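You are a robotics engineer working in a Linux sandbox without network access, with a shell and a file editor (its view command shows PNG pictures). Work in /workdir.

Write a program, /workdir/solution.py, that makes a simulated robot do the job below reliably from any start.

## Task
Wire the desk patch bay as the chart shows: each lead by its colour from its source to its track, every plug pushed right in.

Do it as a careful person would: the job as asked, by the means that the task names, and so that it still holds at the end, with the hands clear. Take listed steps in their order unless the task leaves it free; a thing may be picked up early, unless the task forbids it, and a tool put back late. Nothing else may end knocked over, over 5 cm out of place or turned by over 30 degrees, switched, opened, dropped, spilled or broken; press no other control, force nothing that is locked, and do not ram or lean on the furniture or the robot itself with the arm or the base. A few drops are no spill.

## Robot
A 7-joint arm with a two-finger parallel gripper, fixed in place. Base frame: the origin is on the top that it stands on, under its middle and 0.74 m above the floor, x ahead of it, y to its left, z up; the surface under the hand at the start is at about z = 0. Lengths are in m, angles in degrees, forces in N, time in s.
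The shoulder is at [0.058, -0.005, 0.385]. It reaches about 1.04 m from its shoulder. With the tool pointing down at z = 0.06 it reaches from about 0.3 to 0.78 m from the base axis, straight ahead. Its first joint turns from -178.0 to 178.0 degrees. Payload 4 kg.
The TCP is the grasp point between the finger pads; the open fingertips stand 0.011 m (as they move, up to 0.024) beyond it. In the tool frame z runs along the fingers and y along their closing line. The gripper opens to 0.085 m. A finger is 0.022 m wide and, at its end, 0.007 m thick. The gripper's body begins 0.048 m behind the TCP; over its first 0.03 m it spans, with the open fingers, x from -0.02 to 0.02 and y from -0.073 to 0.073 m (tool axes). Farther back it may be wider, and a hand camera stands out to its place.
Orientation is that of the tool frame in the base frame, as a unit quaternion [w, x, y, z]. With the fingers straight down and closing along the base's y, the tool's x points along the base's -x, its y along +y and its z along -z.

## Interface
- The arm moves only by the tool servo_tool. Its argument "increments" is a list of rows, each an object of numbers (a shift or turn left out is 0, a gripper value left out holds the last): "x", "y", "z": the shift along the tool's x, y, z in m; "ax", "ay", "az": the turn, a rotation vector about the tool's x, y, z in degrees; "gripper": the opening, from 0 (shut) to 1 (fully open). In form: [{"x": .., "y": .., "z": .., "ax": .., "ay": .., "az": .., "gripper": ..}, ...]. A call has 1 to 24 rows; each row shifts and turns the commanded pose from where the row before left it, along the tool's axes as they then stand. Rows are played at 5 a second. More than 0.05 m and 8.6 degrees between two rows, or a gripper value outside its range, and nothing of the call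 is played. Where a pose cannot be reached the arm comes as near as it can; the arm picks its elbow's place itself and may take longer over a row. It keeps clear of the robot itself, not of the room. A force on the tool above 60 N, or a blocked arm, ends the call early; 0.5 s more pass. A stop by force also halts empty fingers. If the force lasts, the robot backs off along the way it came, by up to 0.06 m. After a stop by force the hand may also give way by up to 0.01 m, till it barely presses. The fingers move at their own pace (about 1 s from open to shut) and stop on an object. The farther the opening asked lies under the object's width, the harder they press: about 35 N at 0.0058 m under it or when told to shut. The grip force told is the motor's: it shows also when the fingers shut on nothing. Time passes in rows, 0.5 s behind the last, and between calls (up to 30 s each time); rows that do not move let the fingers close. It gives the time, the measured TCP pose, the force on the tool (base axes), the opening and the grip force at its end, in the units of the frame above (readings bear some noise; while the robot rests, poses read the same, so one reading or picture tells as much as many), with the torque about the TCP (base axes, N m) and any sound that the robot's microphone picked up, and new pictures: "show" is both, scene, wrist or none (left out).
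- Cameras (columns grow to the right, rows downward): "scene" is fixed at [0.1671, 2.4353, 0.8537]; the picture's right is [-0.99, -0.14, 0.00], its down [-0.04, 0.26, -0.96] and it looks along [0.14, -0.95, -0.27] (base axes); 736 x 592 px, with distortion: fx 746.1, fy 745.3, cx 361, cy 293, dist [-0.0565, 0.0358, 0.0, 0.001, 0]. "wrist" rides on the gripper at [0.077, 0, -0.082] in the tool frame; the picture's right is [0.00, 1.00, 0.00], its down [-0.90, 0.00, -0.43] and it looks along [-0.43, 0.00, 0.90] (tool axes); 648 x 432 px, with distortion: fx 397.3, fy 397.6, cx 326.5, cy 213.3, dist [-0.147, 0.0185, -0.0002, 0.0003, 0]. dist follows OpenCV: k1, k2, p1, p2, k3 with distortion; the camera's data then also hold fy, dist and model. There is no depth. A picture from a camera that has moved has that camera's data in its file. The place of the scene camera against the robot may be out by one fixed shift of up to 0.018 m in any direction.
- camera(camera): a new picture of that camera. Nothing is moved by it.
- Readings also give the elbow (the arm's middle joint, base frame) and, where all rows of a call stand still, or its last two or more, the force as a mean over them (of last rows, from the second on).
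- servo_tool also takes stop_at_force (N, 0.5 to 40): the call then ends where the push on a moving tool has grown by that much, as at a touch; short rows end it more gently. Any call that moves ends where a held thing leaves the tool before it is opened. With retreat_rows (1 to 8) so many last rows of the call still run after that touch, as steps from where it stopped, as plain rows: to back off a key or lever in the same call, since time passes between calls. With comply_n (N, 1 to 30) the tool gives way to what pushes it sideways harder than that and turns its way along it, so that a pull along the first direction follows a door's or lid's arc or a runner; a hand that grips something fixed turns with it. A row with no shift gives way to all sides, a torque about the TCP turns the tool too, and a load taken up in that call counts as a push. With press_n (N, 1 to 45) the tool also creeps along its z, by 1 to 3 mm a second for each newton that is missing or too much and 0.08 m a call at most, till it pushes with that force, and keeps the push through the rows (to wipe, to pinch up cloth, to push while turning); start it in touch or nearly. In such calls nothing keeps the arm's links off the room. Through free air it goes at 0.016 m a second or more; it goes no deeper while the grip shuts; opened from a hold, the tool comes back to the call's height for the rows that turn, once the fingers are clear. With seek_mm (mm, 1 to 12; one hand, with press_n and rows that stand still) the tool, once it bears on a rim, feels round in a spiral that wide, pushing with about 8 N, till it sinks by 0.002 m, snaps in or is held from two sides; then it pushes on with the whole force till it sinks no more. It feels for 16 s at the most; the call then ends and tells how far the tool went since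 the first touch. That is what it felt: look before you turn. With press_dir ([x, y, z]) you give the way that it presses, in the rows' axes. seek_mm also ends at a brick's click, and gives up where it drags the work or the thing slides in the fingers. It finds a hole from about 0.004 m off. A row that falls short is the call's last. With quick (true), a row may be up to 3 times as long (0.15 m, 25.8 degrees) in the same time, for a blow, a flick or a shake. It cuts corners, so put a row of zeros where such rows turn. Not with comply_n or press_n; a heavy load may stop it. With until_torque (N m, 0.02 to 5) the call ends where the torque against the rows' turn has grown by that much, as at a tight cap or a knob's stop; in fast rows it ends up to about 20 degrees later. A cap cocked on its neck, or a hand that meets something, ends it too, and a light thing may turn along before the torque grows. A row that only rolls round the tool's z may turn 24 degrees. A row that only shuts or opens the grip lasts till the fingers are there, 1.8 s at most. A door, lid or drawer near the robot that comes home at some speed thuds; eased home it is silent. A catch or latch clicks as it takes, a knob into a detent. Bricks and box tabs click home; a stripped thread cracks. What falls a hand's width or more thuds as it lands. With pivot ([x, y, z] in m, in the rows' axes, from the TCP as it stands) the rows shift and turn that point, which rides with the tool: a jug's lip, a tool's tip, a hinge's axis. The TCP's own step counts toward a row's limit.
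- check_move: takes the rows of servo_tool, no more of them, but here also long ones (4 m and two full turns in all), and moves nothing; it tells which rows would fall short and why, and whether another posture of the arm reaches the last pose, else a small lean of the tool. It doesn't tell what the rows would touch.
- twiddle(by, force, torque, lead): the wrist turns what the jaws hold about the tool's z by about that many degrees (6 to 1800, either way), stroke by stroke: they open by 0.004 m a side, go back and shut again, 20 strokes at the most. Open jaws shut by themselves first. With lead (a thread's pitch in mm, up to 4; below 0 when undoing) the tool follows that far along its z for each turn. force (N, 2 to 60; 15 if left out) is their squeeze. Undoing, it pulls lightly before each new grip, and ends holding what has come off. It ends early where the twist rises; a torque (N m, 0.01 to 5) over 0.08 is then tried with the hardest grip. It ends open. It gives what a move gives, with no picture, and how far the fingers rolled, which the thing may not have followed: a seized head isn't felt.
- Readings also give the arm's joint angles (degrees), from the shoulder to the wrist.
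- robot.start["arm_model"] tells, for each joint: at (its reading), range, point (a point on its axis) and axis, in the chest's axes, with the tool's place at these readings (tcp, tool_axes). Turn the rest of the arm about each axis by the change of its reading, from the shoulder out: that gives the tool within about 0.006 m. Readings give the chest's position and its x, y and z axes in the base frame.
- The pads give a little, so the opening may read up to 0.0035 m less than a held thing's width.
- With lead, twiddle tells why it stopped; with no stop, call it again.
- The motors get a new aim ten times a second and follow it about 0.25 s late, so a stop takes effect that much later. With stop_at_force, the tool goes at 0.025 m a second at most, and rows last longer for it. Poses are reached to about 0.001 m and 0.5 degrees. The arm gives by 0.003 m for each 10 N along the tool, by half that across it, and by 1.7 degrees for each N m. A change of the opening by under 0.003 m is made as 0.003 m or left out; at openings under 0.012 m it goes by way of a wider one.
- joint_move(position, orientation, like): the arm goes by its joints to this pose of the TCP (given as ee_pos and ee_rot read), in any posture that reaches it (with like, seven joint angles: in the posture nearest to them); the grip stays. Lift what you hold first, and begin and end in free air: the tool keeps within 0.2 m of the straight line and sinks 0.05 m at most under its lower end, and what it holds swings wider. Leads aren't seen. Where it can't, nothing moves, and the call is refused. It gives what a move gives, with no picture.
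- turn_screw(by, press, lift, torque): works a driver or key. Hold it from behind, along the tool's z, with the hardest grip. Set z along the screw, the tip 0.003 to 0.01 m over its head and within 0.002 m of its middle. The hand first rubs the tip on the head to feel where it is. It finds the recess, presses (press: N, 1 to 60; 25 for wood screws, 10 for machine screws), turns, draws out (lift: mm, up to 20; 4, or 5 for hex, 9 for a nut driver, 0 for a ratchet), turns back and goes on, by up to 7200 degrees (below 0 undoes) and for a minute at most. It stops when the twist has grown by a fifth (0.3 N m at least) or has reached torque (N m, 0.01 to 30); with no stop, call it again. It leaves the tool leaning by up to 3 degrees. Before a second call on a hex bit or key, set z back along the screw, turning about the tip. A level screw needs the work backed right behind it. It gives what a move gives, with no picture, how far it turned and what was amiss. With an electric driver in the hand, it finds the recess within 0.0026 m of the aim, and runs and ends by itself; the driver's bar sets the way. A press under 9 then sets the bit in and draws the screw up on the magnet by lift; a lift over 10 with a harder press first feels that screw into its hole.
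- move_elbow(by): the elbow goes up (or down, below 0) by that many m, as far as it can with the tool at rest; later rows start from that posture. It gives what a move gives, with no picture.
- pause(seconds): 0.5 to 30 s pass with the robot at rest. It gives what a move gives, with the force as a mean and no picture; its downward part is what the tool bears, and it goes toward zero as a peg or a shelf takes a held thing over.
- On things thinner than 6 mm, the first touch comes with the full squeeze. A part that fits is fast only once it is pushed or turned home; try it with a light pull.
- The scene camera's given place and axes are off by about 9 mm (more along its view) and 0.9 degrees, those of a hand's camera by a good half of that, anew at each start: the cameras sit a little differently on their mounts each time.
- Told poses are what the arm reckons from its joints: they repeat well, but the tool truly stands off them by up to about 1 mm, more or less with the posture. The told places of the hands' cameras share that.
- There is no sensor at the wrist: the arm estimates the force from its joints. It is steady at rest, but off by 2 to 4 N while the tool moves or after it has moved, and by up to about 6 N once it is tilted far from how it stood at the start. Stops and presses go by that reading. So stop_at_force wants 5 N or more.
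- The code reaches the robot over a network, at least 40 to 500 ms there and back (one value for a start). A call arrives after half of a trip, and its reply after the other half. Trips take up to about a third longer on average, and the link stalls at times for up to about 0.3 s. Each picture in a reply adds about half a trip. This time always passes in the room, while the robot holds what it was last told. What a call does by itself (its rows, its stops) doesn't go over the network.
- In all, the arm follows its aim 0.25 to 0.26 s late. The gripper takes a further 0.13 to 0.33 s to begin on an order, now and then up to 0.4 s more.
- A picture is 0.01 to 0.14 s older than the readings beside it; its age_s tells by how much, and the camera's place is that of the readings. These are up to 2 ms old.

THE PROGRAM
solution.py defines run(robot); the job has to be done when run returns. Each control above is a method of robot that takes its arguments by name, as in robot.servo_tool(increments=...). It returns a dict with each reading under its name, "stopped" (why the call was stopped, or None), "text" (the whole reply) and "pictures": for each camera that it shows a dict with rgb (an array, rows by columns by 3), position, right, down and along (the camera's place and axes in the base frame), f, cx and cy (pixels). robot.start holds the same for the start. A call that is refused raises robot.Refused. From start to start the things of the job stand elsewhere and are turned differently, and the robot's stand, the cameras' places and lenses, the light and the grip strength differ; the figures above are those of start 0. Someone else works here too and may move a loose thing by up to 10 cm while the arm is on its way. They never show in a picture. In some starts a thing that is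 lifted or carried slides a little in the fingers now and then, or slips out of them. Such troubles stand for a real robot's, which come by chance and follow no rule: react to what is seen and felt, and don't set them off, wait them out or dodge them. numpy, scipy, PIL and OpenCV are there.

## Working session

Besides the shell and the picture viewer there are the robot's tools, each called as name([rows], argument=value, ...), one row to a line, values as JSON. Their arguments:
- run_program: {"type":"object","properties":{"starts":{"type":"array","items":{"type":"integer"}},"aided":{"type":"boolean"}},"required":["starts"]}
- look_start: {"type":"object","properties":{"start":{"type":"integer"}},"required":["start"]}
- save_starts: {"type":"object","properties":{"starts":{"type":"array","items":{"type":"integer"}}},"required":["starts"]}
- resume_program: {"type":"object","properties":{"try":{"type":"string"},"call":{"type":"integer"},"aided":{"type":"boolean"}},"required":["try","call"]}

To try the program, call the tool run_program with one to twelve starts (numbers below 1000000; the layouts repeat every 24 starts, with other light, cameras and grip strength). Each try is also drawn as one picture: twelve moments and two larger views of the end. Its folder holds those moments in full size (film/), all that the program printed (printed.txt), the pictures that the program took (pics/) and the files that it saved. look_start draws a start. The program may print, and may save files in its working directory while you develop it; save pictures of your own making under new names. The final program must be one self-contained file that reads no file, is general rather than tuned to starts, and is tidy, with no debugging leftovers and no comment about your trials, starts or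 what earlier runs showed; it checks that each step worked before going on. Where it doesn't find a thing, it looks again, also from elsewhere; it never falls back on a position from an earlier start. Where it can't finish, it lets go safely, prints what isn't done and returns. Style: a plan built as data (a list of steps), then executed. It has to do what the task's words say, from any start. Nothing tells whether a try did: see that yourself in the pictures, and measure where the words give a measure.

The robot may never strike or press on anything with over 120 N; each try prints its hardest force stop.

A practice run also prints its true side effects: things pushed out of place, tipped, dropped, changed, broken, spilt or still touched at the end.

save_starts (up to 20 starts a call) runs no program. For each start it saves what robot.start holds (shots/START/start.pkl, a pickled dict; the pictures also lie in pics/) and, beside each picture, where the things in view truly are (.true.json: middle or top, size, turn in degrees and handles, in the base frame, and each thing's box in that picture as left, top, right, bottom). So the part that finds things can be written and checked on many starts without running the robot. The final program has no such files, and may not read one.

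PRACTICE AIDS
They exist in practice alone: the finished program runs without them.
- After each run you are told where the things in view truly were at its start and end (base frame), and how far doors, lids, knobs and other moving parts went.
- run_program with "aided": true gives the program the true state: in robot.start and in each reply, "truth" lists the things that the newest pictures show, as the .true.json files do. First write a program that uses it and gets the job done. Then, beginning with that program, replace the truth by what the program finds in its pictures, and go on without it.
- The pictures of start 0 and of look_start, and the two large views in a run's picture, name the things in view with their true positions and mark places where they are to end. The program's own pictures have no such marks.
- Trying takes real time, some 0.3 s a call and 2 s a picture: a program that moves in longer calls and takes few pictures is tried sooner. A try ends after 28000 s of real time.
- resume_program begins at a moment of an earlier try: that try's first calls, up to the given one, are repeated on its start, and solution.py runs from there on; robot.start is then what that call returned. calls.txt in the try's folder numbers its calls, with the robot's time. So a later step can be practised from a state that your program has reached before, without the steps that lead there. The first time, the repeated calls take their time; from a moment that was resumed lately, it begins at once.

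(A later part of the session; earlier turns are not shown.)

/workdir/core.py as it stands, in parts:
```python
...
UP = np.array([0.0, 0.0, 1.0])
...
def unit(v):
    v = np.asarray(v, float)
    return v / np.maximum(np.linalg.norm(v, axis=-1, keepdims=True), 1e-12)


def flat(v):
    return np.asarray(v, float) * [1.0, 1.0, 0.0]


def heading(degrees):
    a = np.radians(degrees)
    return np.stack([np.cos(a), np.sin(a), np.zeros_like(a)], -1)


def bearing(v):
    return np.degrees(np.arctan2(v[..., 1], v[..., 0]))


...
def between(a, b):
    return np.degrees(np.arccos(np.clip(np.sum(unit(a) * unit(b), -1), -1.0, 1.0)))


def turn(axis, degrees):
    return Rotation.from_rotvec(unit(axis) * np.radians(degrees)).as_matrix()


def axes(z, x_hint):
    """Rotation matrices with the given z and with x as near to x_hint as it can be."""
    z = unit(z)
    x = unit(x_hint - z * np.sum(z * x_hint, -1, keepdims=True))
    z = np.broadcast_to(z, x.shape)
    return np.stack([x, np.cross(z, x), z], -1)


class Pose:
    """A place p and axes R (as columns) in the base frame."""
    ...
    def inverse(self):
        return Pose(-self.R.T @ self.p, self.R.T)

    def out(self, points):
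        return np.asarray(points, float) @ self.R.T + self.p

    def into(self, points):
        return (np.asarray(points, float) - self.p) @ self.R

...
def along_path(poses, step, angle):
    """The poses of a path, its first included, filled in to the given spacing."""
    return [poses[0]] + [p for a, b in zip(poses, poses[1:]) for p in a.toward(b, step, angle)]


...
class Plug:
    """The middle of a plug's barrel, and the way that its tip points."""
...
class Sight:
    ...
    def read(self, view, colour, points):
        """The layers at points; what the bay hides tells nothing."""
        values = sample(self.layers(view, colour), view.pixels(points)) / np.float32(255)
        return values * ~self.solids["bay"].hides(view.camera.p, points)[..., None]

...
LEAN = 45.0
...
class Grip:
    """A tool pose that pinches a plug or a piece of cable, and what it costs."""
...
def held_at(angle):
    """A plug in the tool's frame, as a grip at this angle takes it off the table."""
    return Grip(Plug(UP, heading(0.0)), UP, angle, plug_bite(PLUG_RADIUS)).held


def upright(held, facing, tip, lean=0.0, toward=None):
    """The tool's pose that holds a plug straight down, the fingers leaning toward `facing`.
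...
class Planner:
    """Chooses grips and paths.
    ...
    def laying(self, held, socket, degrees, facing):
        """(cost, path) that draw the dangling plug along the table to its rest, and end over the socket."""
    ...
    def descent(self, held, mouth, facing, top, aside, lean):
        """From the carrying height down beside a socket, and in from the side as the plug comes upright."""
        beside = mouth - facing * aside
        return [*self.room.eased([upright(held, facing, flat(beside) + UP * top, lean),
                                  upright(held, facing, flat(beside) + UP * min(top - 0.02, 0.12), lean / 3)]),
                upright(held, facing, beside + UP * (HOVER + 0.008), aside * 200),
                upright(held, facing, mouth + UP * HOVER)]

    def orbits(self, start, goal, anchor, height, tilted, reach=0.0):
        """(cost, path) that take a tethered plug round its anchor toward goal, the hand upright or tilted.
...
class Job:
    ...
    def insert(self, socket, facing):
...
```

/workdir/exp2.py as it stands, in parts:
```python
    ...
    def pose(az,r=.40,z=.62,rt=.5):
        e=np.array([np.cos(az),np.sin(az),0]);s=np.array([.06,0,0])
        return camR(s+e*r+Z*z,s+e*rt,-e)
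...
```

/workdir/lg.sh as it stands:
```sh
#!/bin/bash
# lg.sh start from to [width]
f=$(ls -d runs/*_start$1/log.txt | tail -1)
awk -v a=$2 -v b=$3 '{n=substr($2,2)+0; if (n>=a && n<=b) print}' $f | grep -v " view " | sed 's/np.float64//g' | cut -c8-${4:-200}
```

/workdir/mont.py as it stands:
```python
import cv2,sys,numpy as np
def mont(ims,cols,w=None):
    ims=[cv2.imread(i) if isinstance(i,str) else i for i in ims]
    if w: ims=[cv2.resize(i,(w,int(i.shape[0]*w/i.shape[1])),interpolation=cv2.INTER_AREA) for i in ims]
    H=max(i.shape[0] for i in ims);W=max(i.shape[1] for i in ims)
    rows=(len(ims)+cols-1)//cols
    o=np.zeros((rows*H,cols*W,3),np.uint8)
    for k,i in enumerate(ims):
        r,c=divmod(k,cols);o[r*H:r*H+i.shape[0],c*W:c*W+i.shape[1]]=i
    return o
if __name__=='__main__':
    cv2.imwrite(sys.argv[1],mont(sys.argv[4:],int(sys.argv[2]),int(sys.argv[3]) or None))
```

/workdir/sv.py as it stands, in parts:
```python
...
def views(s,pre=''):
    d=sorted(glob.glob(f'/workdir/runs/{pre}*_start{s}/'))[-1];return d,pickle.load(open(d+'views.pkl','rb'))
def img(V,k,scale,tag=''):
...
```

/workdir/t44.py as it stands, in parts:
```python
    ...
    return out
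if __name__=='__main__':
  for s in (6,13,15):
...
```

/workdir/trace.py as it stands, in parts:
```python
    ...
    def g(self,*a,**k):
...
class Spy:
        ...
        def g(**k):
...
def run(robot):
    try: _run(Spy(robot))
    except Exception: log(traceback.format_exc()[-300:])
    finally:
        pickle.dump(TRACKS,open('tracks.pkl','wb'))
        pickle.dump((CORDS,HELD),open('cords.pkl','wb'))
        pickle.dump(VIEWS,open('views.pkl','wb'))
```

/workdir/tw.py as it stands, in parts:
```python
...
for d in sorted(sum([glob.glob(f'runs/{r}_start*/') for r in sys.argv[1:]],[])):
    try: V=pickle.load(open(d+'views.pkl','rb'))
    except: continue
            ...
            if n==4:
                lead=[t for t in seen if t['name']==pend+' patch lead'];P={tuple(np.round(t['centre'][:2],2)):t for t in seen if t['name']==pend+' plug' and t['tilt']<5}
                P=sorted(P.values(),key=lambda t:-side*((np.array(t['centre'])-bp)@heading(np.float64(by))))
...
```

```bash
mkdir -p /workdir/rod && cd /workdir && cat > rod/rod.py <<'P'
"""my own rough model of a lead, for trying out ways to carry it"""
import sys;sys.path.insert(0,'/workdir')
import mujoco,numpy as np
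from core import *
np.set_printoptions(precision=3,suppress=True,linewidth=200)
def quat(R): x,y,z,w=Rotation.from_matrix(R).as_quat();return np.array([w,x,y,z])
def mouth(s): return np.array([(int(s[1])-2.5)*.048,(.032 if s[0]=='S' else -.032),.045])
class Lead:
    def __init__(s,curl=1,EI=1e-4,gj=.8,mp=.015,rho=.03,mu=.8,N=22,L=.315,R=.022):
        l=L/N;r=.0025;I=np.pi*r**4/4;E=EI/I;G=gj*EI/(2*I)
        # bend angles at joints
        a=(L-np.pi*R)/2;mid=(np.arange(N)+.5)*l;ang=np.clip((mid-a)/R,0,np.pi)*curl;d=np.diff(np.r_[0,ang])
        plug=lambda sg,o:f'<geom type="capsule" fromto="{o+sg*.004} 0 0 {o+sg*.01} 0 0" size=".0035" mass="{mp*.1}" contype="2" conaffinity="1"/><geom type="cylinder" fromto="{o+sg*.01} 0 0 {o+sg*.043} 0 0" size=".0065" mass="{mp*.7}" contype="2" conaffinity="3"/><geom type="capsule" fromto="{o+sg*.043} 0 0 {o+sg*.07} 0 0" size=".0032" mass="{mp*.2}" contype="4" conaffinity="0"/>'
        x=f'<body name="A" pos="0 0 .0066"><freejoint/><geom type="capsule" fromto="0 0 0 -.001 0 0" size="{r}" mass="1e-5" contype="0" conaffinity="0"/><plugin instance="c"/>{plug(-1,0)}'
        for i in range(N):
            x+=f'<body name="s{i}" pos="{l if i else 0} 0 0" euler="0 0 {np.degrees(d[i])}"><joint type="ball" damping="{EI/l*.04}" armature="{EI/l*4e-6}"/><geom type="capsule" fromto="0 0 0 {l} 0 0" size="{r}" mass="{rho*l}" contype="2" conaffinity="7"/><plugin instance="c"/>'
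        x+=f'<body name="B" pos="{l} 0 0">{plug(1,0)}</body>'+'</body>'*N+'</body>'
        xml=f'''<mujoco><option timestep=".001" integrator="implicitfast" cone="elliptic" impratio="3"/><extension><plugin plugin="mujoco.elasticity.cable"><instance name="c"><config key="twist" value="{G}"/><config key="bend" value="{E}"/></instance></plugin></extension>
        <default><geom friction="{mu} .0005 .00005" condim="3" solref=".005 1"/></default>
        <worldbody><geom type="plane" size="2 2 1" contype="1" conaffinity="7"/><geom name="bay" type="box" pos="0 0 .0225" size=".153 .069 .0225" contype="0" conaffinity="2"/>
        <body name="mA" mocap="true"/><body name="mB" mocap="true"/>{x}</worldbody>
        <equality><weld body1="mA" body2="A" relpose="0 0 0 1 0 0 0" solref=".004 1" active="false"/><weld body1="mB" body2="B" relpose="0 0 0 1 0 0 0" solref=".004 1" active="false"/></equality></mujoco>'''
        s.m=mujoco.MjModel.from_xml_string(xml);s.d=mujoco.MjData(s.m);s.N=N;s.ids=[s.m.body(n).id for n in 'AB'];mujoco.mj_forward(s.m,s.d)
    # plug frame: origin barrel middle, x = way to the tip, z = normal of the hairpin
    def local(s,k): return Pose((.0245*(2*k-1),0,0),np.eye(3) if k else turn(UP,180))
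    def plug(s,k): i=s.ids[k];return Pose(s.d.xpos[i].copy(),s.d.xmat[i].reshape(3,3).copy())@s.local(k)
    def put(s,P):
        b=P@s.local(0).inverse();s.d.qpos[:3]=b.p;s.d.qpos[3:7]=quat(b.R);mujoco.mj_forward(s.m,s.d)
    def aim(s,k,P): b=P@s.local(k).inverse();s.d.mocap_pos[k]=b.p;s.d.mocap_quat[k]=quat(b.R)
    def hold(s,k,on=True): s.aim(k,s.plug(k));s.d.eq_active[k]=on
    def wait(s,t): mujoco.mj_step(s.m,s.d,int(t*1000))
    def go(s,k,path,step=.02,angle=6,each=None):
        for P in along_path([s.plug(k),*path],step/10,angle/10)[1:]:
            s.aim(k,P);mujoco.mj_step(s.m,s.d,20)
            if each: each(s)
    def line(s): return s.d.xpos[s.ids[0]:s.ids[1]+1].copy()[1:]
    def save(s): return [getattr(s.d,n).copy() for n in ('qpos','qvel','mocap_pos','mocap_quat','eq_active')]
    def load(s,S):
        for n,v in zip(('qpos','qvel','mocap_pos','mocap_quat','eq_active'),S): getattr(s.d,n)[:]=v
        mujoco.mj_forward(s.m,s.d)
def frame(mid,way,up): R=axes(way,up);return Pose(mid,np.column_stack([R[:,2],-R[:,1],R[:,0]]))
if __name__=='__main__':
    import time
    for EI in (5e-5,1e-4,2e-4,4e-4,8e-4):
        t=time.time();L=Lead(-1,EI=EI);way=unit(np.array([-.354,-.606,-.712]))
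        L.put(frame((-.4,0,.346)-way*.012,way,UP));L.hold(0);L.wait(5)
        B=L.plug(1);o=np.array([.438,.366,0]);c=L.line()+o
        print(EI,B.out((.012,0,0))+o,between(B.R[:,0],-UP).round(),c[:,2].max().round(3),c[np.argmax(np.abs(c[:,0]-.038))],round(time.time()-t,1))
P
python3 rod/rod.py
```

```text
Still running in the background as job /tmp/bash_jobs.1000/2e7c331667a4 (pid 21263).< truncated: earlier output is in /tmp/bash_jobs.1000/2e7c331667a4/stderr >
 DOF 0. The simulation is unstable. Time = 0.0010.

WARNING: Nan, Inf or huge value in QACC at DOF 0. The simulation is unstable. Time = 0.0000.

WARNING: Nan, Inf or huge value in QPOS at DOF 0. The simulation is unstable. Time = 0.0010.

WARNING: Nan, Inf or huge value in QACC at DOF 0. The simulation is unstable. Time = 0.0000.

WARNING: Nan, Inf or huge value in QPOS at DOF 0. The simulation is unstable. Time = 0.0010.

WARNING: Nan, Inf or huge value in QACC at DOF 0. The simulation is unstable. Time = 0.0000.

WARNING: Nan, Inf or huge value in QPOS at DOF 0. The simulation is unstable. Time = 0.0010.

WARNING: Nan, Inf or huge value in QACC at DOF 0. The simulation is unstable. Time = 0.0000.

WARNING: Nan, Inf or huge value in QPOS at DOF 0. The simulation is unstable. Time = 0.0010.

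WARNING: Nan, Inf or huge value in QACC at DOF 0. The simulation is unstable. Time = 0.0000.

WARNING: Nan, Inf or huge value in QPOS at DOF 0. The simulation is unstable. Time = 0.0010.

WARNING: Nan, Inf or huge value in QACC at DOF 0. The simulation is unstable. Time = 0.0000.

WARNING: Nan, Inf or huge value in QPOS at DOF 0. The simulation is unstable. Time = 0.0010.

WARNING: Nan, Inf or huge value in QACC at DOF 0. The simulation is unstable. Time = 0.0000.

WARNING: Nan, Inf or huge value in QPOS at DOF 0. The simulation is unstable. Time = 0.0010.

WARNING: Nan, Inf or huge value in QACC at DOF 0. The simulation is unstable. Time = 0.0000.

WARNING: Nan, Inf or huge value in QPOS at DOF 0. The simulation is unstable. Time = 0.0010.

WARNING: Nan, Inf or huge value in QACC at DOF 0. The simulation is unstable. Time = 0.0000.

WARNING: Nan, Inf or huge value in QPOS at DOF 0. The simulation is unstable. Time = 0.0010.

WARNING: Nan, Inf or huge value in QACC at DOF 0. The simulation is unstable. Time = 0.0000.

WARNING: Nan, Inf or huge value in QPOS at DOF 0. The simulation is unstable. Time = 0.0010.

WARNING: Nan, Inf or huge value in QACC at DOF 0. The simulation is unstable. Time = 0.0000.

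WARNING: Nan, Inf or huge value in QPOS at DOF 0. The simulation is unstable. Time = 0.0010.

WARNING: Nan, Inf or huge value in QACC at DOF 0. The simulation is unstable. Time = 0.0000.

WARNING: Nan, Inf or huge value in QPOS at DOF 0. The simulation is unstable. Time = 0.0010.

WARNING: Nan, Inf or huge value in QACC at DOF 0. The simulation is unstable. Time = 0.0000.

WARNING: Nan, Inf or huge value in QPOS at DOF 0. The simulation is unstable. Time = 0.0010.

WARNING: Nan, Inf or huge value in QACC at DOF 0. The simulation is unstable. Time = 0.0000.

WARNING: Nan, Inf or huge value in QPOS at DOF 0. The simulation is unstable. Time = 0.0010.

WARNING: Nan, Inf or huge value in QACC at DOF 0. The simulation is unstable. Time = 0.0000.

WARNING: Nan, Inf or huge value in QPOS at DOF 0. The simulation is unstable. Time = 0.0010.

WARNING: Nan, Inf or huge value in QACC at DOF 0. The simulation is unstable. Time = 0.0000.

WARNING: Nan, Inf or huge value in QPOS at DOF 0. The simulation is unstable. Time = 0.0010.

WARNING: Nan, Inf or huge value in QACC at DOF 0. The simulation is unstable. Time = 0.0000.

WARNING: Nan, Inf or huge value in QPOS at DOF 0. The simulation is unstable. Time = 0.0010.

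WARNING: Nan, Inf or huge value in QACC at DOF 0. The simulation is unstable. Time = 0.0000.

WARNING: Nan, Inf or huge value in QPOS at DOF 0. The simulation is unstable. Time = 0.0010.

WARNING: Nan, Inf or huge value in QACC at DOF 0. The simulation is unstable. Time = 0.0000.

WARNING: Nan, Inf or huge value in QPOS at DOF 0. The simulation is unstable. Time = 0.0010.

WARNING: Nan, Inf or huge value in QACC at DOF 0. The simulation is unstable. Time = 0.0000.

WARNING: Nan, Inf or huge value in QPOS at DOF 0. The simulation is unstable. Time = 0.0010.

WARNING: Nan, Inf or huge value in QACC at DOF 0. The simulation is unstable. Time = 0.0000.

WARNING: Nan, Inf or huge value in QPOS at DOF 0. The simulation is unstable. Time = 0.0010.
```

```bash
cd /workdir && kill -- -$(cat /tmp/bash_jobs.1000/2e7c331667a4/pid) 2>/dev/null; rm -f MUJOCO_LOG.TXT; : > /tmp/bash_jobs.1000/2e7c331667a4/stderr; python3 - <<'P'
s=open('rod/rod.py').read()
s=s.replace('''<geom type="capsule" fromto="0 0 0 -.001 0 0" size="{r}" mass="1e-5" contype="0" conaffinity="0"/>''','''<geom type="capsule" fromto="0 0 0 {l} 0 0" size="{r}" mass="{rho*l}" contype="2" conaffinity="7"/>''')
s=s.replace('for i in range(N):','for i in range(1,N):').replace('pos="{l if i else 0} 0 0"','pos="{l} 0 0"').replace("'</body>'*N+","'</body>'*(N-1)+")
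s=s.replace(".copy()[1:]",".copy()")
s=s.replace("np.set_printoptions(precision=3","def _die(m): raise RuntimeError(m)\nmujoco.set_mju_user_warning(lambda m:(print(m),__import__('os')._exit(1)))\nnp.set_printoptions(precision=3",1)
open('rod/rod.py','w').write(s)
P
timeout 100 python3 -u rod/rod.py 2>&1 | head -20
```

```text
5e-05 [0.037 0.527 0.079] 22.0 0.382 [0.061 0.418 0.365] 0.6
0.0001 [0.057 0.471 0.069] 10.0 0.382 [0.066 0.429 0.341] 0.6
0.0002 [0.063 0.443 0.08 ] 4.0 0.382 [0.072 0.434 0.348] 0.6
0.0004 [0.075 0.433 0.116] 10.0 0.384 [0.091 0.482 0.269] 0.6
0.0008 [0.092 0.423 0.184] 19.0 0.389 [0.146 0.488 0.339] 0.6
```

```bash
cd /workdir && cat > rod/fit1.py <<'P'
from rod import *
import pickle,glob
S=[]
for d in sorted(glob.glob('/workdir/runs/037_start*/')):
    try: V=pickle.load(open(d+'views.pkl','rb'));C,H=pickle.load(open(d+'cords.pkl','rb'))
    except Exception as e: continue
    for k,c,m,w,T in H:
        v=V[k];Ld=[t for t in v['truth'] if t['name']==c+' patch lead']
        if v['tool'][0][2]>0.3 and len(T)==2 and Ld:
            p,R=v['tool'];lo=min(T,key=lambda t:t['centre'][2]);way=R@w
            up=R@np.cross(w,[0,1,0]);up*=np.sign(up[2]);P=frame(p+R@m,way,up)
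            F=Pose(P.p,axes(UP,flat(way)));K=np.array(Ld[0]['corners']);K=K[(K[:,2]>.2)&(K[:,2]<.3)]
            if len(K): S.append((between(way,-UP),F.into(lo['centre']),F.into(K.mean(0))))
for t,a,b in S[:30]:
    sg=np.sign(b[1]);print(round(t),a*[1,sg,1],b*[1,sg,1])
for EI,rho,gj in ((1.5e-4,.03,.8),(2e-4,.03,.8),(2.5e-4,.03,.8),(2e-4,.015,.8),(2e-4,.03,.3),(2e-4,.03,2),(2e-4,.06,.8)):
    L=Lead(-1,EI=EI,rho=rho,gj=gj);P=frame((-.4,0,.354),unit([1,0,-1.]),UP);L.put(P);L.hold(0);L.wait(6)
    B=L.plug(1);c=L.line()-P.p;print(EI,rho,gj,B.out((.012,0,0))-P.p,between(B.R[:,0],-UP).round(),c[10],c[12])
P
cd rod && timeout 200 python3 -u fit1.py 2>&1 | head -50
```

```text
45 [-0.058 -0.042 -0.284] [-0.083  0.009 -0.096]
45 [-0.083 -0.06  -0.281] [-0.102  0.001 -0.109]
48 [-0.08  -0.043 -0.285] [-0.098  0.011 -0.098]
42 [-0.05   0.071 -0.275] [-0.102  0.024 -0.091]
45 [-0.071 -0.021 -0.269] [-0.12   0.007 -0.086]
49 [-0.091 -0.026 -0.272] [-0.074  0.036 -0.093]
46 [-0.079 -0.043 -0.284] [-0.099  0.011 -0.102]
45 [-0.039  0.016 -0.249] [-0.076  0.054 -0.068]
45 [-0.117 -0.02  -0.287] [-0.102  0.018 -0.113]
45 [-0.089  0.015 -0.292] [-0.059  0.04  -0.113]
45 [-0.061  0.071 -0.285] [-0.094  0.014 -0.119]
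45 [-0.057  0.063 -0.281] [-0.097  0.02  -0.1  ]
46 [-0.07   0.048 -0.282] [-0.103  0.001 -0.094]
49 [-0.085 -0.06  -0.28 ] [-0.104  0.001 -0.101]
46 [-0.067  0.057 -0.281] [-0.095  0.006 -0.094]
46 [-0.099 -0.013 -0.287] [-0.069  0.037 -0.12 ]
76 [-0.078 -0.025 -0.316] [-0.068  0.035 -0.124]
46 [-0.093 -0.027 -0.284] [-0.081  0.03  -0.112]
47 [-0.084 -0.013 -0.287] [-0.054  0.037 -0.097]
53 [-0.082 -0.04  -0.286] [-0.105  0.016 -0.113]
45 [-0.076 -0.043 -0.282] [-0.092  0.015 -0.103]
45 [-0.096 -0.006 -0.282] [-0.046  0.04  -0.09 ]
45 [-0.08   0.038 -0.283] [-0.106  0.001 -0.086]
45 [-0.075 -0.044 -0.281] [-0.099  0.009 -0.094]
44 [-0.062  0.059 -0.281] [-0.095  0.012 -0.094]
45 [-0.086 -0.037 -0.285] [-0.09   0.022 -0.104]
44 [-0.047  0.075 -0.282] [-0.087  0.027 -0.109]
46 [-0.1   -0.009 -0.28 ] [-0.063  0.037 -0.111]
0.00015 0.03 0.8 [-0.09  -0.004 -0.28 ] 4.0 [-0.078 -0.023 -0.076] [-0.08  -0.024 -0.105]
0.0002 0.03 0.8 [-0.077 -0.003 -0.275] 1.0 [-0.083 -0.026 -0.072] [-0.085 -0.026 -0.1  ]
0.00025 0.03 0.8 [-0.064 -0.005 -0.268] 5.0 [-0.09  -0.028 -0.067] [-0.091 -0.028 -0.096]
0.0002 0.015 0.8 [-0.095  0.008 -0.267] 3.0 [-0.097 -0.022 -0.065] [-0.101 -0.02  -0.093]
0.0002 0.03 0.3 [-0.062 -0.015 -0.273] 5.0 [-0.09  -0.021 -0.072] [-0.094 -0.013 -0.099]
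0.0002 0.03 2 [-0.078  0.004 -0.275] 1.0 [-0.079 -0.024 -0.073] [-0.08  -0.024 -0.101]
0.0002 0.06 0.8 [-0.052 -0.02  -0.283] 5.0 [-0.065 -0.031 -0.079] [-0.065 -0.032 -0.107]
```

```bash
cd /workdir && cat > rod/proc.py <<'P'
from rod import *
class Stub:
    def eased(s,p): return p
pl=Planner.__new__(Planner);pl.room=Stub();pl.bay=Pose((0,0,.045),np.eye(3));pl.side=1
sock=lambda s:(int(s[0]=='S'),int(s[1]))
def inhand(held,roll=0):
    up=np.cross(held.way,[0,1,0]);g=Grip(Plug(UP,heading(0.)),UP,40,.0057);up*=np.sign((g.pose.R@up)[2])
    return frame(held.middle,held.way,turn(held.way,roll)@up)
def first(L,s,deg,facing,angle=40,roll=0,start=0,path=None):
    held=held_at(angle);H=inhand(held,roll)
    path=path or list(pl.laying(held,sock(s),deg,facing))[2*start][1]
    L.put(path[0]@H+UP*.1);L.hold(0);L.m.opt.viscosity=.5;L.wait(2.5);L.m.opt.viscosity=0
    L.go(0,[p@H for p in path],.015,6)
    L.go(0,[upright(held,heading(float(facing)),mouth(s)-UP*.03)@H],.01);L.wait(1.5)
    return rest(L,s)
def rest(L,s):
    B=L.plug(1);c=B.p-mouth(s);w=B.R[:,0];up=axes(w,UP)[:,0]
    roll=np.degrees(np.arctan2(np.cross(up,B.R[:,2])@w,up@B.R[:,2]))
    return dict(r=round(np.linalg.norm(c[:2])*1000),D=round(bearing(c)%360),h=round(bearing(w)%360),roll=round(roll),z=round(B.p[2]*1000),top=round(L.line()[:,2].max()*1000))
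def near(L,s):
    c=L.line();c=np.linspace(c[:-1],c[1:],5).reshape(-1,3);return np.linalg.norm(c-mouth(s),axis=1).min()
def second(L,s,t,facing,extra=0,top=.135,angle=40,aside=.04):
    B=L.plug(1);w=B.R[:,0];g=Grip(Plug(B.p,w),axes(w,UP)[:,0],angle,.0057);H=g.pose.inverse()@B
    L.hold(1);f=heading(float(facing));de=pl.descent(g.held,mouth(t),f,top,aside,LEAN)
    path=next(pl.orbits(g.pose,de[0],sock(s),top+.045,False))[1]
    if extra: path=path[:1]+[Pose(p.p,turn(UP,extra*k/6)@p.R) for k,p in enumerate(path[1:])]
    L.go(1,[p@H for p in path+de]);L.go(1,[upright(g.held,f,mouth(t)-UP*.019)@H],.005);L.wait(.7)
    c=L.line();return dict(top=round(c[:,2].max()*1000),low=round(c[:,2].min()*1000),near=round(near(L,t)*1000))
if __name__=='__main__':
  import time
  for EI,gj in ((1.5e-4,.8),(2e-4,.8),(2e-4,.4),(2e-4,1.5)):
    for s,t,deg,f1,f2,curl in (('S3','T1',278,260,90,1),('T2','S0',245,230,265,-1)):
        t0=time.time();L=Lead(curl,EI=EI,gj=gj);a=first(L,s,deg,f1);S=L.save()
        print(EI,gj,s,a,second(L,s,t,f2),end=' ');L.load(S)
        print(second(L,s,t,f2,360) if s[0]=='S' else '',round(time.time()-t0))
P
cd rod && timeout 400 python3 -u proc.py 2>&1 | head -50
```

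```text
0.00015 0.8 S3 {'r': 211, 'D': 260, 'h': 277, 'roll': 15, 'z': 9, 'top': 123} {'top': 203, 'low': 88, 'near': 54} {'top': 160, 'low': 88, 'near': 54} 6
0.00015 0.8 T2 {'r': 196, 'D': 261, 'h': 238, 'roll': -45, 'z': 6, 'top': 118} {'top': 224, 'low': 88, 'near': 54}  4
0.0002 0.8 S3 {'r': 208, 'D': 258, 'h': 274, 'roll': 15, 'z': 9, 'top': 125} {'top': 219, 'low': 88, 'near': 54} {'top': 176, 'low': 88, 'near': 54} 6
0.0002 0.8 T2 {'r': 187, 'D': 264, 'h': 230, 'roll': -20, 'z': 9, 'top': 120} {'top': 230, 'low': 88, 'near': 54}  4
0.0002 0.4 S3 {'r': 213, 'D': 259, 'h': 276, 'roll': 14, 'z': 9, 'top': 124} {'top': 226, 'low': 88, 'near': 54} {'top': 193, 'low': 88, 'near': 54} 6
0.0002 0.4 T2 {'r': 189, 'D': 263, 'h': 232, 'roll': 5, 'z': 9, 'top': 122} {'top': 230, 'low': 88, 'near': 54}  4
0.0002 1.5 S3 {'r': 211, 'D': 257, 'h': 271, 'roll': 21, 'z': 9, 'top': 125} {'top': 203, 'low': 88, 'near': 54} {'top': 162, 'low': 88, 'near': 54} 6
0.0002 1.5 T2 {'r': 195, 'D': 267, 'h': 234, 'roll': -49, 'z': 6, 'top': 119} {'top': 224, 'low': 88, 'near': 54}  4
```

```bash
cd /workdir && cat > rod/scan.py <<'P'
from proc import *
from multiprocessing import Pool
def one(a):
    EI,gj,rho,mp,mu=a;o=[str(a)]
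    for s,t,deg,f1,f2,curl in (('S1','T0',278,255,90,1),('S3','T1',278,260,90,1),('T2','S0',235,230,265,-1)):
        L=Lead(curl,EI=EI,gj=gj,rho=rho,mp=mp,mu=mu);a=first(L,s,deg,f1);b=second(L,s,t,f2)
        o.append('%s r%d D%d h%+d ro%d t%d => %d %d|'%(s,a['r'],a['D'],a['h']-a['D'],a['roll'],a['top'],b['top'],b['near']))
    return ' '.join(o)
if __name__=='__main__':
    A=[(EI,gj,rho,mp,mu) for EI,rho,mp in ((1e-4,.03,.015),(1e-4,.03,.007),(.7e-4,.03,.005),(2e-4,.08,.015)) for gj in (.3,.8,2) for mu in (.5,1.)]
    for r in Pool(2).imap(one,A): print(r,flush=True)
P
cd rod && timeout 500 python3 -u scan.py 2>&1 | head -50; cd ..; python3 - <<'P'
import pickle,glob,re,numpy as np
for d in sorted(glob.glob('runs/037_start*/'))[:4]:
    try: V=pickle.load(open(d+'views.pkl','rb'))
    except: continue
    o=[]
    for l in open(d+'log.txt'):
        m=re.search(r'view (\d+)',l)
        if m: k=int(m[1])
        m=re.search(r'found (\w+) .* h(\d+)\) r(\d+) D(\d+)',l)
        if m: o.append((m[3],[t['top_z'] for t in V[k]['truth'] if t['name']==m[1]+' patch lead']))
    print(*o[:9])
P
```

```text
(0.0001, 0.3, 0.03, 0.015, 0.5) S1 r215 D261 h+34 ro19 t116 => 171 54| S3 r211 D264 h+16 ro-33 t120 => 171 54| T2 r204 D249 h-21 ro-41 t115 => 167 54|
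(0.0001, 0.3, 0.03, 0.015, 1.0) S1 r215 D261 h+36 ro10 t117 => 172 54| S3 r211 D264 h+17 ro-33 t120 => 171 54| T2 r205 D249 h-25 ro-34 t115 => 167 54|
(0.0001, 0.8, 0.03, 0.015, 0.5) S1 r213 D262 h+36 ro44 t116 => 155 54| S3 r209 D264 h+18 ro3 t121 => 154 54| T2 r202 D247 h-20 ro-64 t115 => 161 54|
(0.0001, 0.8, 0.03, 0.015, 1.0) S1 r213 D262 h+38 ro40 t117 => 156 54| S3 r210 D264 h+19 ro12 t121 => 153 54| T2 r203 D247 h-24 ro-60 t115 => 162 54|
(0.0001, 2, 0.03, 0.015, 0.5) S1 r210 D261 h+39 ro54 t116 => 139 54| S3 r207 D264 h+19 ro21 t121 => 144 54| T2 r200 D247 h-23 ro-71 t115 => 152 54|
(0.0001, 2, 0.03, 0.015, 1.0) S1 r212 D262 h+40 ro52 t116 => 139 54| S3 r208 D264 h+22 ro23 t121 => 143 54| T2 r201 D247 h-27 ro-69 t115 => 153 54|
(0.0001, 0.3, 0.03, 0.007, 0.5) S1 r217 D258 h+30 ro36 t116 => 168 54| S3 r213 D260 h+17 ro-24 t120 => 169 54| T2 r193 D252 h-21 ro-37 t115 => 166 54|
(0.0001, 0.3, 0.03, 0.007, 1.0) S1 r215 D258 h+30 ro29 t116 => 169 54| S3 r212 D261 h+17 ro-24 t120 => 169 54| T2 r193 D252 h-21 ro-36 t115 => 166 54|
(0.0001, 0.8, 0.03, 0.007, 0.5) S1 r204 D256 h+36 ro57 t116 => 151 54| S3 r199 D259 h+29 ro10 t120 => 153 54| T2 r182 D252 h-25 ro-56 t115 => 161 54|
(0.0001, 0.8, 0.03, 0.007, 1.0) S1 r203 D256 h+36 ro56 t116 => 152 54| S3 r199 D258 h+34 ro11 t120 => 153 54| T2 r182 D253 h-27 ro-55 t115 => 161 54|
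(0.0001, 2, 0.03, 0.007, 0.5) S1 r202 D256 h+37 ro60 t116 => 138 54| S3 r198 D258 h+35 ro26 t120 => 143 54| T2 r188 D253 h-25 ro-68 t114 => 152 54|
(0.0001, 2, 0.03, 0.007, 1.0) S1 r200 D256 h+37 ro60 t116 => 138 54| S3 r198 D257 h+39 ro28 t119 => 142 54| T2 r182 D253 h-31 ro-63 t115 => 153 54|
(7e-05, 0.3, 0.03, 0.005, 0.5) S1 r212 D260 h+37 ro40 t113 => 135 54| S3 r206 D263 h+24 ro-31 t118 => 137 54| T2 r196 D248 h-22 ro-49 t112 => 133 54|
(7e-05, 0.3, 0.03, 0.005, 1.0) S1 r211 D263 h+12 ro-22 t119 => 136 54| S3 r211 D263 h+14 ro-32 t118 => 137 54| T2 r190 D248 h-31 ro-35 t112 => 133 54|
(7e-05, 0.8, 0.03, 0.005, 0.5) S1 r217 D261 h-10 ro71 t125 => 132 54| S3 r217 D261 h-9 ro65 t125 => 132 54| T2 r201 D252 h-21 ro-73 t113 => 131 54|
(7e-05, 0.8, 0.03, 0.005, 1.0) S1 r214 D261 h+0 ro38 t122 => 133 54| S3 r214 D261 h+0 ro34 t121 => 134 54| T2 r187 D251 h-33 ro-60 t112 => 132 54|
(7e-05, 2, 0.03, 0.005, 0.5) S1 r226 D262 h-7 ro30 t124 => 130 54| S3 r226 D262 h-7 ro29 t124 => 131 54| T2 r211 D254 h-17 ro-81 t114 => 130 54|
(7e-05, 2, 0.03, 0.005, 1.0) S1 r203 D260 h+26 ro20 t118 => 131 54| S3 r203 D260 h+27 ro20 t118 => 132 54| T2 r187 D251 h-37 ro-71 t113 => 131 54|
(0.0002, 0.3, 0.08, 0.015, 0.5) S1 r224 D260 h+30 ro33 t114 => 137 54| S3 r219 D264 h+13 ro-43 t118 => 140 54| T2 r206 D249 h-19 ro-60 t112 => 135 54|
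(0.0002, 0.3, 0.08, 0.015, 1.0) S1 r223 D261 h+34 ro21 t114 => 138 54| S3 r219 D264 h+16 ro-38 t118 => 140 54| T2 r204 D249 h-24 ro-48 t112 => 135 54|
(0.0002, 0.8, 0.08, 0.015, 0.5) S1 r222 D259 h+31 ro51 t114 => 135 54| S3 r213 D263 h+17 ro9 t119 => 137 54| T2 r208 D250 h-16 ro-77 t113 => 133 54|
(0.0002, 0.8, 0.08, 0.015, 1.0) S1 r217 D261 h+36 ro49 t114 => 135 54| S3 r213 D263 h+20 ro10 t119 => 137 54| T2 r197 D247 h-27 ro-65 t112 => 134 54|
(0.0002, 2, 0.08, 0.015, 0.5) S1 r220 D259 h+33 ro54 t114 => 130 54| S3 r211 D263 h+20 ro22 t119 => 134 54| T2 r217 D252 h-11 ro-83 t114 => 132 54|
(0.0002, 2, 0.08, 0.015, 1.0) S1 r217 D261 h+38 ro53 t114 => 130 54| S3 r213 D263 h+21 ro22 t119 => 134 54| T2 r195 D246 h-30 ro-72 t113 => 132 54|
('200', [0.113]) ('231', [0.115]) ('234', [0.115]) ('209', [0.116]) ('154', [0.114]) ('160', [0.114]) ('178', [0.116]) ('240', [0.115]) ('232', [0.115])
('196', [0.114]) ('195', [0.114]) ('229', [0.115]) ('157', [0.117]) ('101', [0.113]) ('75', [0.187]) ('211', [0.144]) ('251', [0.114]) ('238', [0.114])
('206', [0.114]) ('203', [0.113]) ('239', [0.115]) ('91', [0.122]) ('221', [0.114]) ('182', [0.115]) ('216', [0.101]) ('236', [0.102]) ('122', [0.161])
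```

```bash
cd /workdir && cat sv.py pin.py; ./ev.sh 9 15 6 18 2>&1 | cut -c1-260
```

```text
# sv.py start cols scale views... : montage of the views of the last run of a start
import sys,pickle,cv2,glob,numpy as np
from mont import mont
def views(s,pre=''):
    d=sorted(glob.glob(f'/workdir/runs/{pre}*_start{s}/'))[-1];return d,pickle.load(open(d+'views.pkl','rb'))
def img(V,k,scale,tag=''):
    im=cv2.imdecode(np.frombuffer(V[k]['png'],np.uint8),1)[...,::-1].copy()
    im=cv2.resize(im,None,fx=scale,fy=scale,interpolation=cv2.INTER_AREA);cv2.putText(im,'%s%d'%(tag,k),(3,14),0,.5,(0,255,255),1);return im
if __name__=='__main__':
    cols,scale=int(sys.argv[1]),float(sys.argv[2]);ims=[]
    for a in sys.argv[3:]:
        s,ks=a.split(':');d,V=views(s)
        for k in ks.split(','):
            r=[int(x) for x in k.split('-')]
            ims+=[img(V,i,scale,s+':') for i in range(r[0],r[-1]+1)]
    cv2.imwrite('v/a.png',mont(ims,cols))
# pin.py run: hover view and stall view for each comb
import sys,re,glob
run=sys.argv[1];args=[]
for d in sorted(glob.glob(f'runs/{run}_start*/')):
    try: L=open(d+'log.txt').read().split('\n')
    except: continue
    s=d.split('start')[-1].strip('/');seen=None;last=None;ins=None
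    for i,l in enumerate(L):
        m=re.search(r'view (\d+)',l)
        if m: last=int(m[1])
        if '> insert' in l: ins=l;hover=None;pre=last
        if ins and 'pressed' in l and hover is None: hover=last
        if '> comb' in l and ins!=seen: seen=ins;print(s,ins[:60],pre,hover,last);args.append(f'{s}:{hover},{last}')
print(' '.join(args))
== runs/037_start9/log.txt
#55 fir white: fetch J p10.4 p10.0 p0.8 J
#204 sec white: r194D269h306 p0.6
#259 fir orange: fetch J [#361 there is no way to the orange lead's first socket]
#376 fir orange: J [#422 there is no way to the orange lead's first socket]
#499 fir orange: J p-0.2
#553 sec orange: r103D253h284 p11.0 p0.0
#621 fir green: J p10.2 p0.0
#703 sec green: r182D295h333 straighten r209D267h297 p0.2
#781 fir blue: p-0.4
#837 sec blue: r245D275h262 p4.0 p5.0 comb seek p4.4 comb p4.4 comb p5.2 [#976 the plug did not go home]
#980 men blue: p5.0 p5.2 comb p5.0 comb p4.0 comb p5.6 [#1089 the plug did not go home]
#1093 men blue: p5.0 p4.4 comb p4.2 comb p3.6 comb p5.0 [#1201 the plug did not go home]
#1208 fir red: J p-0.2
#1287 sec red: r224D281h306 seek p0.4
#1341 fir yellow: p-0.4
#1395 sec yellow: r240D265h229 J p-0.2 J
#1470 men blue: p4.6 p4.0 comb p4.8 comb p4.8 comb p5.0 [#1580 the plug did not go home]
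#1584 men blue: p4.6 p4.6 comb p4.0 comb p4.4 comb p4.4 [#1693 the plug did not go home]
#1697 men blue: p4.0 p4.6 comb p4.8 comb p4.4 comb p4.4 [#1805 the plug did not go home]
#1809 men blue: p3.8 p4.8 comb p4.2 comb p5.6 comb p5.8 [#1920 the plug did not go home]
== runs/037_start15/log.txt
#57 fir yellow: J p0.0 J
#164 sec yellow: r206D241h285 [#179 the fingers came down on something]
#183 sec yellow: r203D242h290 seek p21.0 p0.2
#246 fir red: fetch c19 J c19 c19 J [#397 there is no way to the red lead's first socket] J
#487 fir red: J fetch J c17 J fetch p-0.2
#690 sec red: r239D245h208 [#716 the arm fell short of its way] seek
#722 sec red: J r91D151h68 p-0.2
#848 fir blue: J p10.2 p0.2
#1043 sec blue: r221D290h314 p4.4 p4.4 comb seek seek p0.4
#1141 fir green: fetch c19 J [#1177 the fingers shut to 3.5 mm]
#1181 fir green: fetch c15 [#1247 the fingers shut to 23.2 mm]
#1251 fir green: [#1268 the fingers shut to 20.0 mm]
#1272 fir green: fetch [#1313 the fingers shut to 19.5 mm]
#1317 fir green: fetch [#1364 the fingers shut to 19.2 mm]
#1371 fir orange: fetch J p11.4 p0.2
#1517 sec orange: r182D262h254 J p0.8
#1583 fir white: seek p26.2 p28.4 p28.4 p28.2 p1.0 [#1680 the plug did not go home]
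#1684 men white: p26.6 p29.8 p27.8 p29.2 p29.4 [#1736 the plug did not go home]
#1740 men white: p26.6 p29.6 p19.4 p18.8 p29.8 [#1791 the plug did not go home]
#1795 sec white: r216D242h214 straighten r236D255h233 p11.0 p0.0
#1883 men white: p26.2 p28.0 p0.8
#1962 fir green: fetch J [#2010 the fingers shut to 19.5 mm]
#2014 fir green: fetch STOP#2062(the held thing left the tool; the comma) [#2062 a move was stopped: stopped in row 2: the held thing left the tool; th] J
#2080 fir green: fetch c13 fetch p10.0 p4.6 comb seek p4.8 comb p4.6 comb p4.2 [#2335 the plug did not go home]
#2339 men green: p4.0 p4.0 comb p4.6 comb seek p4.4 comb p4.6 [#2446 the plug did not go home]
#2450 men green: p4.4 p4.8 comb p4.8 comb STOP#2523(the force on the tool passed its limit ) p4.4 comb seek p4.4 [#2556 the plug did not go home]
#2560 sec green: r122D283h322 p0.4
#2619 men green: p4.2 p5.0 comb p4.4 comb p4.6 comb p3.8 [#2729 the plug did not go home]
#2733 men green: p3.8 p3.8 comb seek p4.2 comb p4.2 comb p4.0 [#2840 the plug did not go home]
== runs/037_start6/log.txt
#48 fir yellow: J p-0.2 J
#144 sec yellow: r199D249h299 straighten r192D274h328 p10.8 p10.0 p0.0
#247 fir red: fetch c17 p11.4 p0.4
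#366 sec red: r202D227h193 p17.0 p0.0
#434 fir blue: fetch c17 [#469 the fingers shut to 2.8 mm]
#473 fir blue: fetch J p0.6
#590 sec blue: r235D276h302 p-0.2
#645 fir green: fetch c19 p6.4 p0.0
#755 sec green: r229D295h242 [#787 the arm fell short of its way] seek
#793 sec green: J r95D161h265 straighten c15 r120D217h131 p0.4
#897 fir orange: fetch J [#982 there is no way to the orange lead's first socket]
#993 fir orange: J p0.0
#1076 sec orange: r230D279h301 p4.2 p4.2 comb seek p0.0
#1169 fir white: J [#1187 the fingers came down on something]
#1217 fir white: [#1235 the fingers came down on something]
#1239 fir white: [#1257 the fingers came down on something] STOP#1258(the held thing left the tool; the comma)
#1261 fir white: p0.2
#1331 sec white: r232D269h250 J p0.0 J
== runs/037_start18/log.txt
#50 fir white: fetch J p9.6 p-0.2 J
#186 sec white: r184D307h343 straighten c5 r222D285h312 p1.2 p0.6
#280 fir orange: fetch J seek seek seek [#384 the orange plug did not find its socket]
#398 fir orange: fetch fetch p0.0
#566 sec orange: r72D246h22 straighten c7 c7 c7 c7 c9 c7 c9 c9 c11 c11 c15 c13 c15 [#587 the fingers shut to 0.0 mm]
#591 sec orange: r73D245h20 straighten c7 c7 c7 c7 r110D230h240 straighten c7 c7 c7 c7 c7 r78D260h45 straighten c5 [#679 the second orange plug can't be gripped]
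#683 sec orange: r80D253h40 straighten c7 c7 c7 c7 c7 r73D265h40 p4.0 p7.4 p3.2 comb seek p-2.8
#826 fir green: J p0.4
#900 sec green: r212D270h297 p0.8
#955 fir blue: fetch c17 p0.4
#1055 sec blue: r225D273h229 straighten c5 c17 c5 c13 c17 c11 c15 r263D266h258 p26.2 p0.6
#1159 fir red: J p0.8 J
#1260 sec red: r250D273h295 p0.2
#1318 fir yellow: p0.6
#1375 sec yellow: r245D258h238 straighten c5 c9 J r259D267h257 straighten J r239D274h256 straighten [#1455 the second yellow plug can't be gripped]
#1459 sec yellow: r239D273h256 p10.8 p0.6
```

```bash
cd /workdir && python3 pin.py 037 | cut -c1-120; for x in "9 1287 1341" "6 590 645" "15 1043 1141"; do set -- $x; ./lg.sh $1 $2 $3 | grep view | awk '{printf "%s(%s) ",$4,$NF}'; echo; done
```

```text
12  645.5 #448 > insert [1, 0] [-1.    -0.001  0.   ]  70 72 74
14 1483.0 #680 > insert [0, 1] [ 0.905 -0.425  0.   ]  133 134 136
15 2012.6 #1067 > insert [0, 1] [ 1.    -0.003  0.   ]  132 133 135
15 4706.3 #2223 > insert [0, 4] [-0.864  0.503  0.   ]  343 344 346
15 5386.1 #2587 > insert [1, 2] [-1.     0.003  0.   ]  365 366 373
18 1454.7 #732 > insert [1, 5] [-0.564 -0.826  0.   ]  153 156 159
6 2823.0 #1097 > insert [0, 3] [ 0.001 -1.     0.   ]  206 207 209
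9 1953.9 #862 > insert [1, 3] [-0.644 -0.765  0.   ]  150 151 153
9 3201.3 #1428 > insert [1, 1] [-0.644 -0.765  0.   ]  211 212 219
12:72,74 14:134,136 15:133,135 15:344,346 15:366,373 18:156,159 6:207,209 9:151,153 9:212,219
```

```bash
cd /workdir && sed -i "s#def views(s,pre='')#def views(s,pre=__import__('os').environ.get('RUN',''))#" sv.py && RUN=037 python3 sv.py 3 0.62 6:131-133 9:197-199 9:150,151,153 15:343,344,346
```

```text
(no output)
```

View /workdir/v/a.png

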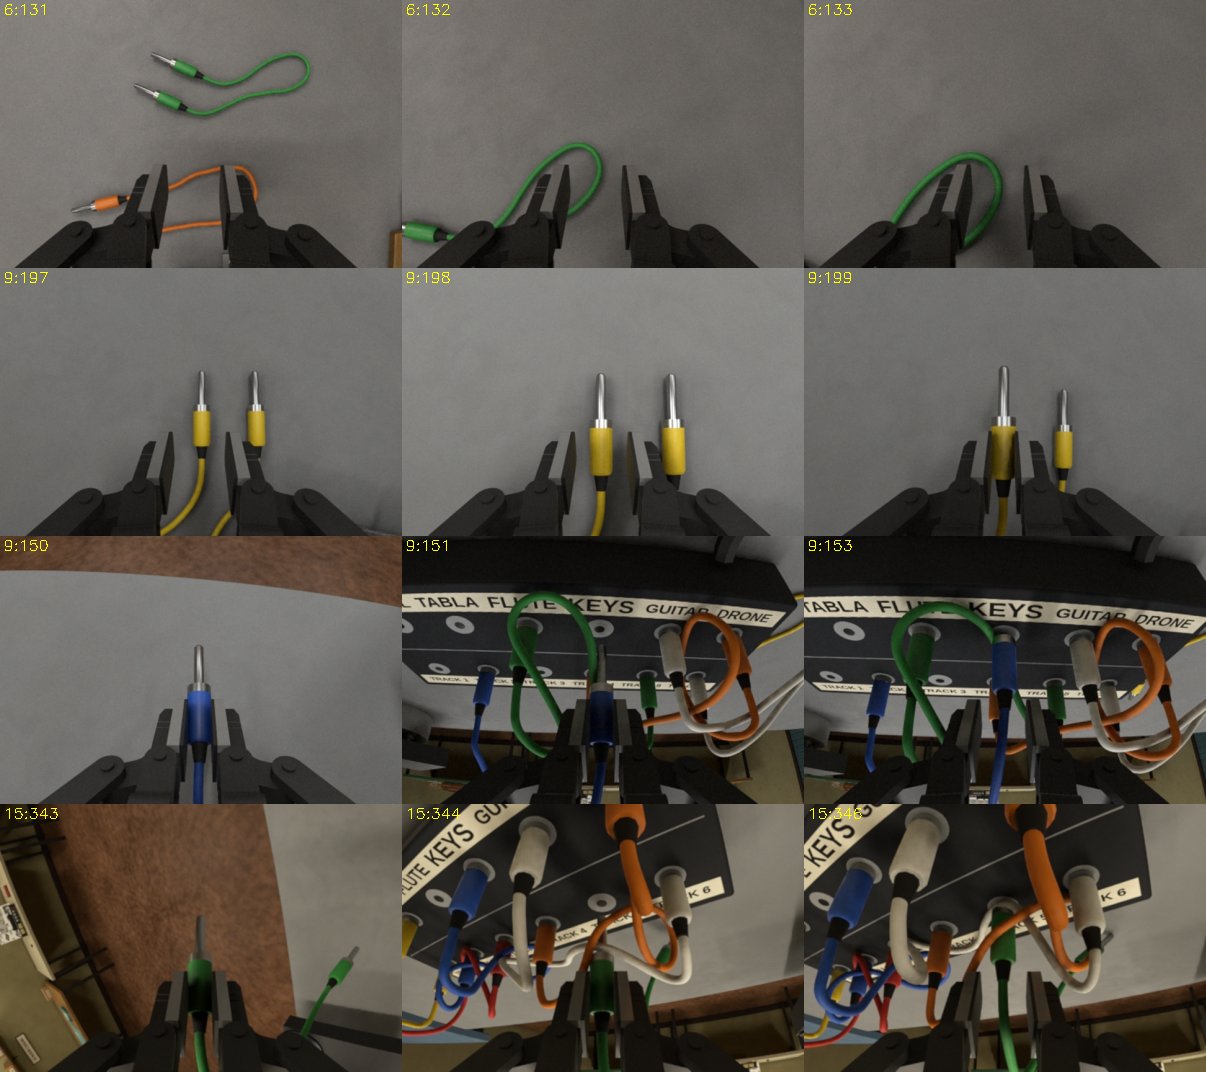

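```bash
cd /workdir && cp -r src src_v6 && cat e12.py; cat build.sh; sed -n 60,136p src/c_bay.py | grep -n "def " ; sed -n '/def ring_centre/,/^def /p' src/c_bay.py; head -12 src/d_chart.py; cat t44.py
```

```text
def swing2(arm,posture,servo_only):
    for q in arm.joints.line(arm.angles, posture, 50)[1:]:
        pose = arm.joints.chain(q)[0]
        x, y, z, w = Rotation.from_matrix(pose.R).as_quat().tolist()
        try:
            if servo_only: raise arm.robot.Refused('x')
            arm.note(arm.robot.joint_move(position=pose.p.tolist(), orientation=[w, x, y, z], like=q.tolist()))
        except arm.robot.Refused:
            poses=along_path([arm.pose]+[arm.joints.chain(x)[0] for x in arm.joints.line(arm.angles,q,7)[1:]],.045,8)
            r=arm.servo(arm.rows(poses)[:24]);log('servo',len(poses),np.round(q),arm.angles,r['stopped'],'short' in r['text'])
def _run(robot):
    arm=Arm(robot)
    for only in (False,True):
        for q in ([0,20.3,0,73.3,0,86,0],[-35,27,-55,73,-157,-90,140],[0,20.3,0,73.3,0,86,-30],[35,27,55,73,157,-90,100],[0,20.3,0,73.3,0,86,-160],[0,20.3,0,73.3,0,86,160]):
            log('target',q);swing2(arm,np.array(q,float),only);log('reached',arm.angles)
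#!/bin/bash
# usage: build.sh [extra files]  -> solution.py
cat src/[a-y]_*.py > core.py
cat core.py "$@" > solution.py
python3 -m py_compile solution.py
26:def calibrate(lens, views, frame):
38:        def parts(v):
41:        def misfit(v):
55:def facing_front(frame, views):
73:def bay_solids(frame):
def ring_centre(view, frame, place, search):
    """The pixel of the middle of the ring near a place in the bay's frame, or None."""
    ticks = np.arange(-search - 0.013, search + 0.0131, 0.0005)
    spot = Pose(frame.out(place), frame.R)
    pixels = view.pixels(level_grid(spot, ticks, ticks))
    patch = np.log(sample(view.grey, pixels) + 10)
    radii = np.hypot(*np.mgrid[-24:25, -24:25]) * 0.0005
    template = ((radii < RING) & (radii > 0.002)).astype(np.float32)
    match = cv2.matchTemplate(patch, template, cv2.TM_CCOEFF_NORMED)
    _, quality, _, (i, j) = cv2.minMaxLoc(match)
    if not quality > 0.55:
        return None
    centre = np.array([ticks[i + 24], ticks[j + 24], 0.0])
    spokes = heading(np.arange(0.0, 360.0, 10.0))
    reach = np.arange(0.0058, 0.0136, 0.0002)
    for _ in range(2):
        pixels = view.pixels(spot.out(centre + spokes[:, None] * reach[:, None]))
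        profile = sample(view.grey, pixels)
        inner, outer = profile[:, :6].mean(1), profile[:, -6:].mean(1)
        share = (profile - outer[:, None]) / np.maximum(inner - outer, 1)[:, None]
        radius = reach[0] + 0.0002 * np.clip(share, 0, 1).sum(1)
        good = (inner > 1.4 * outer + 3) & view.lens.holds(pixels).all(1)
        terms = np.column_stack([spokes[:, :2], np.ones(len(spokes))])
        for limit in (0.001, 0.0005, 0.0004):
            if good.sum() < 24:
                return None
            fit = np.linalg.lstsq(terms[good], radius[good], rcond=None)[0]
            good &= np.abs(terms @ fit - radius) < limit
        centre[:2] += fit[:2]
    return view.pixels(spot.out(centre)) if abs(fit[2] - RING) < 0.001 else None


def calibrate(lens, views, frame):

# ---------------------------------------------------------------- the chart

HUES = {"red": 2.0, "orange": 24.0, "yellow": 48.0, "green": 126.0, "blue": 223.0}
COLOURS = [*HUES, "white"]
CHART_LEAN = Pose(UP * 0.17, turn((1, 0, 0), 60))
DISCS = CHART_LEAN.out(SOCKETS * [0.062 / PITCH, 0.073 / ROW_GAP, 0.0])


def opened(image, width):
    """The image without the bright things that are narrower than width."""
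    shape = cv2.MORPH_ELLIPSE if width < 20 else cv2.MORPH_RECT
from dev import *
def track(J,q,path):
    poses=along_path(path,.03,7);out=[]
    while len(poses)>1:
        q,g=J.relaxed(q);count=J.leg(q,poses);out.append(('relax',round(g,3),np.int32(q).tolist()))
        for k,pose in enumerate(poses[1:count+1]):
            q,miss=J.step(J.step(q,pose)[0],pose)
            if k%4==3 or k==count-1: out.append(np.int32(q).tolist())
        poses=poses[count:]
    return out
if __name__=='__main__':
  for s in (6,13,15):
    d=lastof(s,'037');arm,V=load(d);T=pickle.load(open(d+'tracks.pkl','rb'))
    q,path,q1,ok=[t for t in T if not t[3] and len(t[1])>8][0]
    print(s,q,q1)
    for x in track(arm.joints,q,[Pose(*p) for p in path]): print('   ',x)
```

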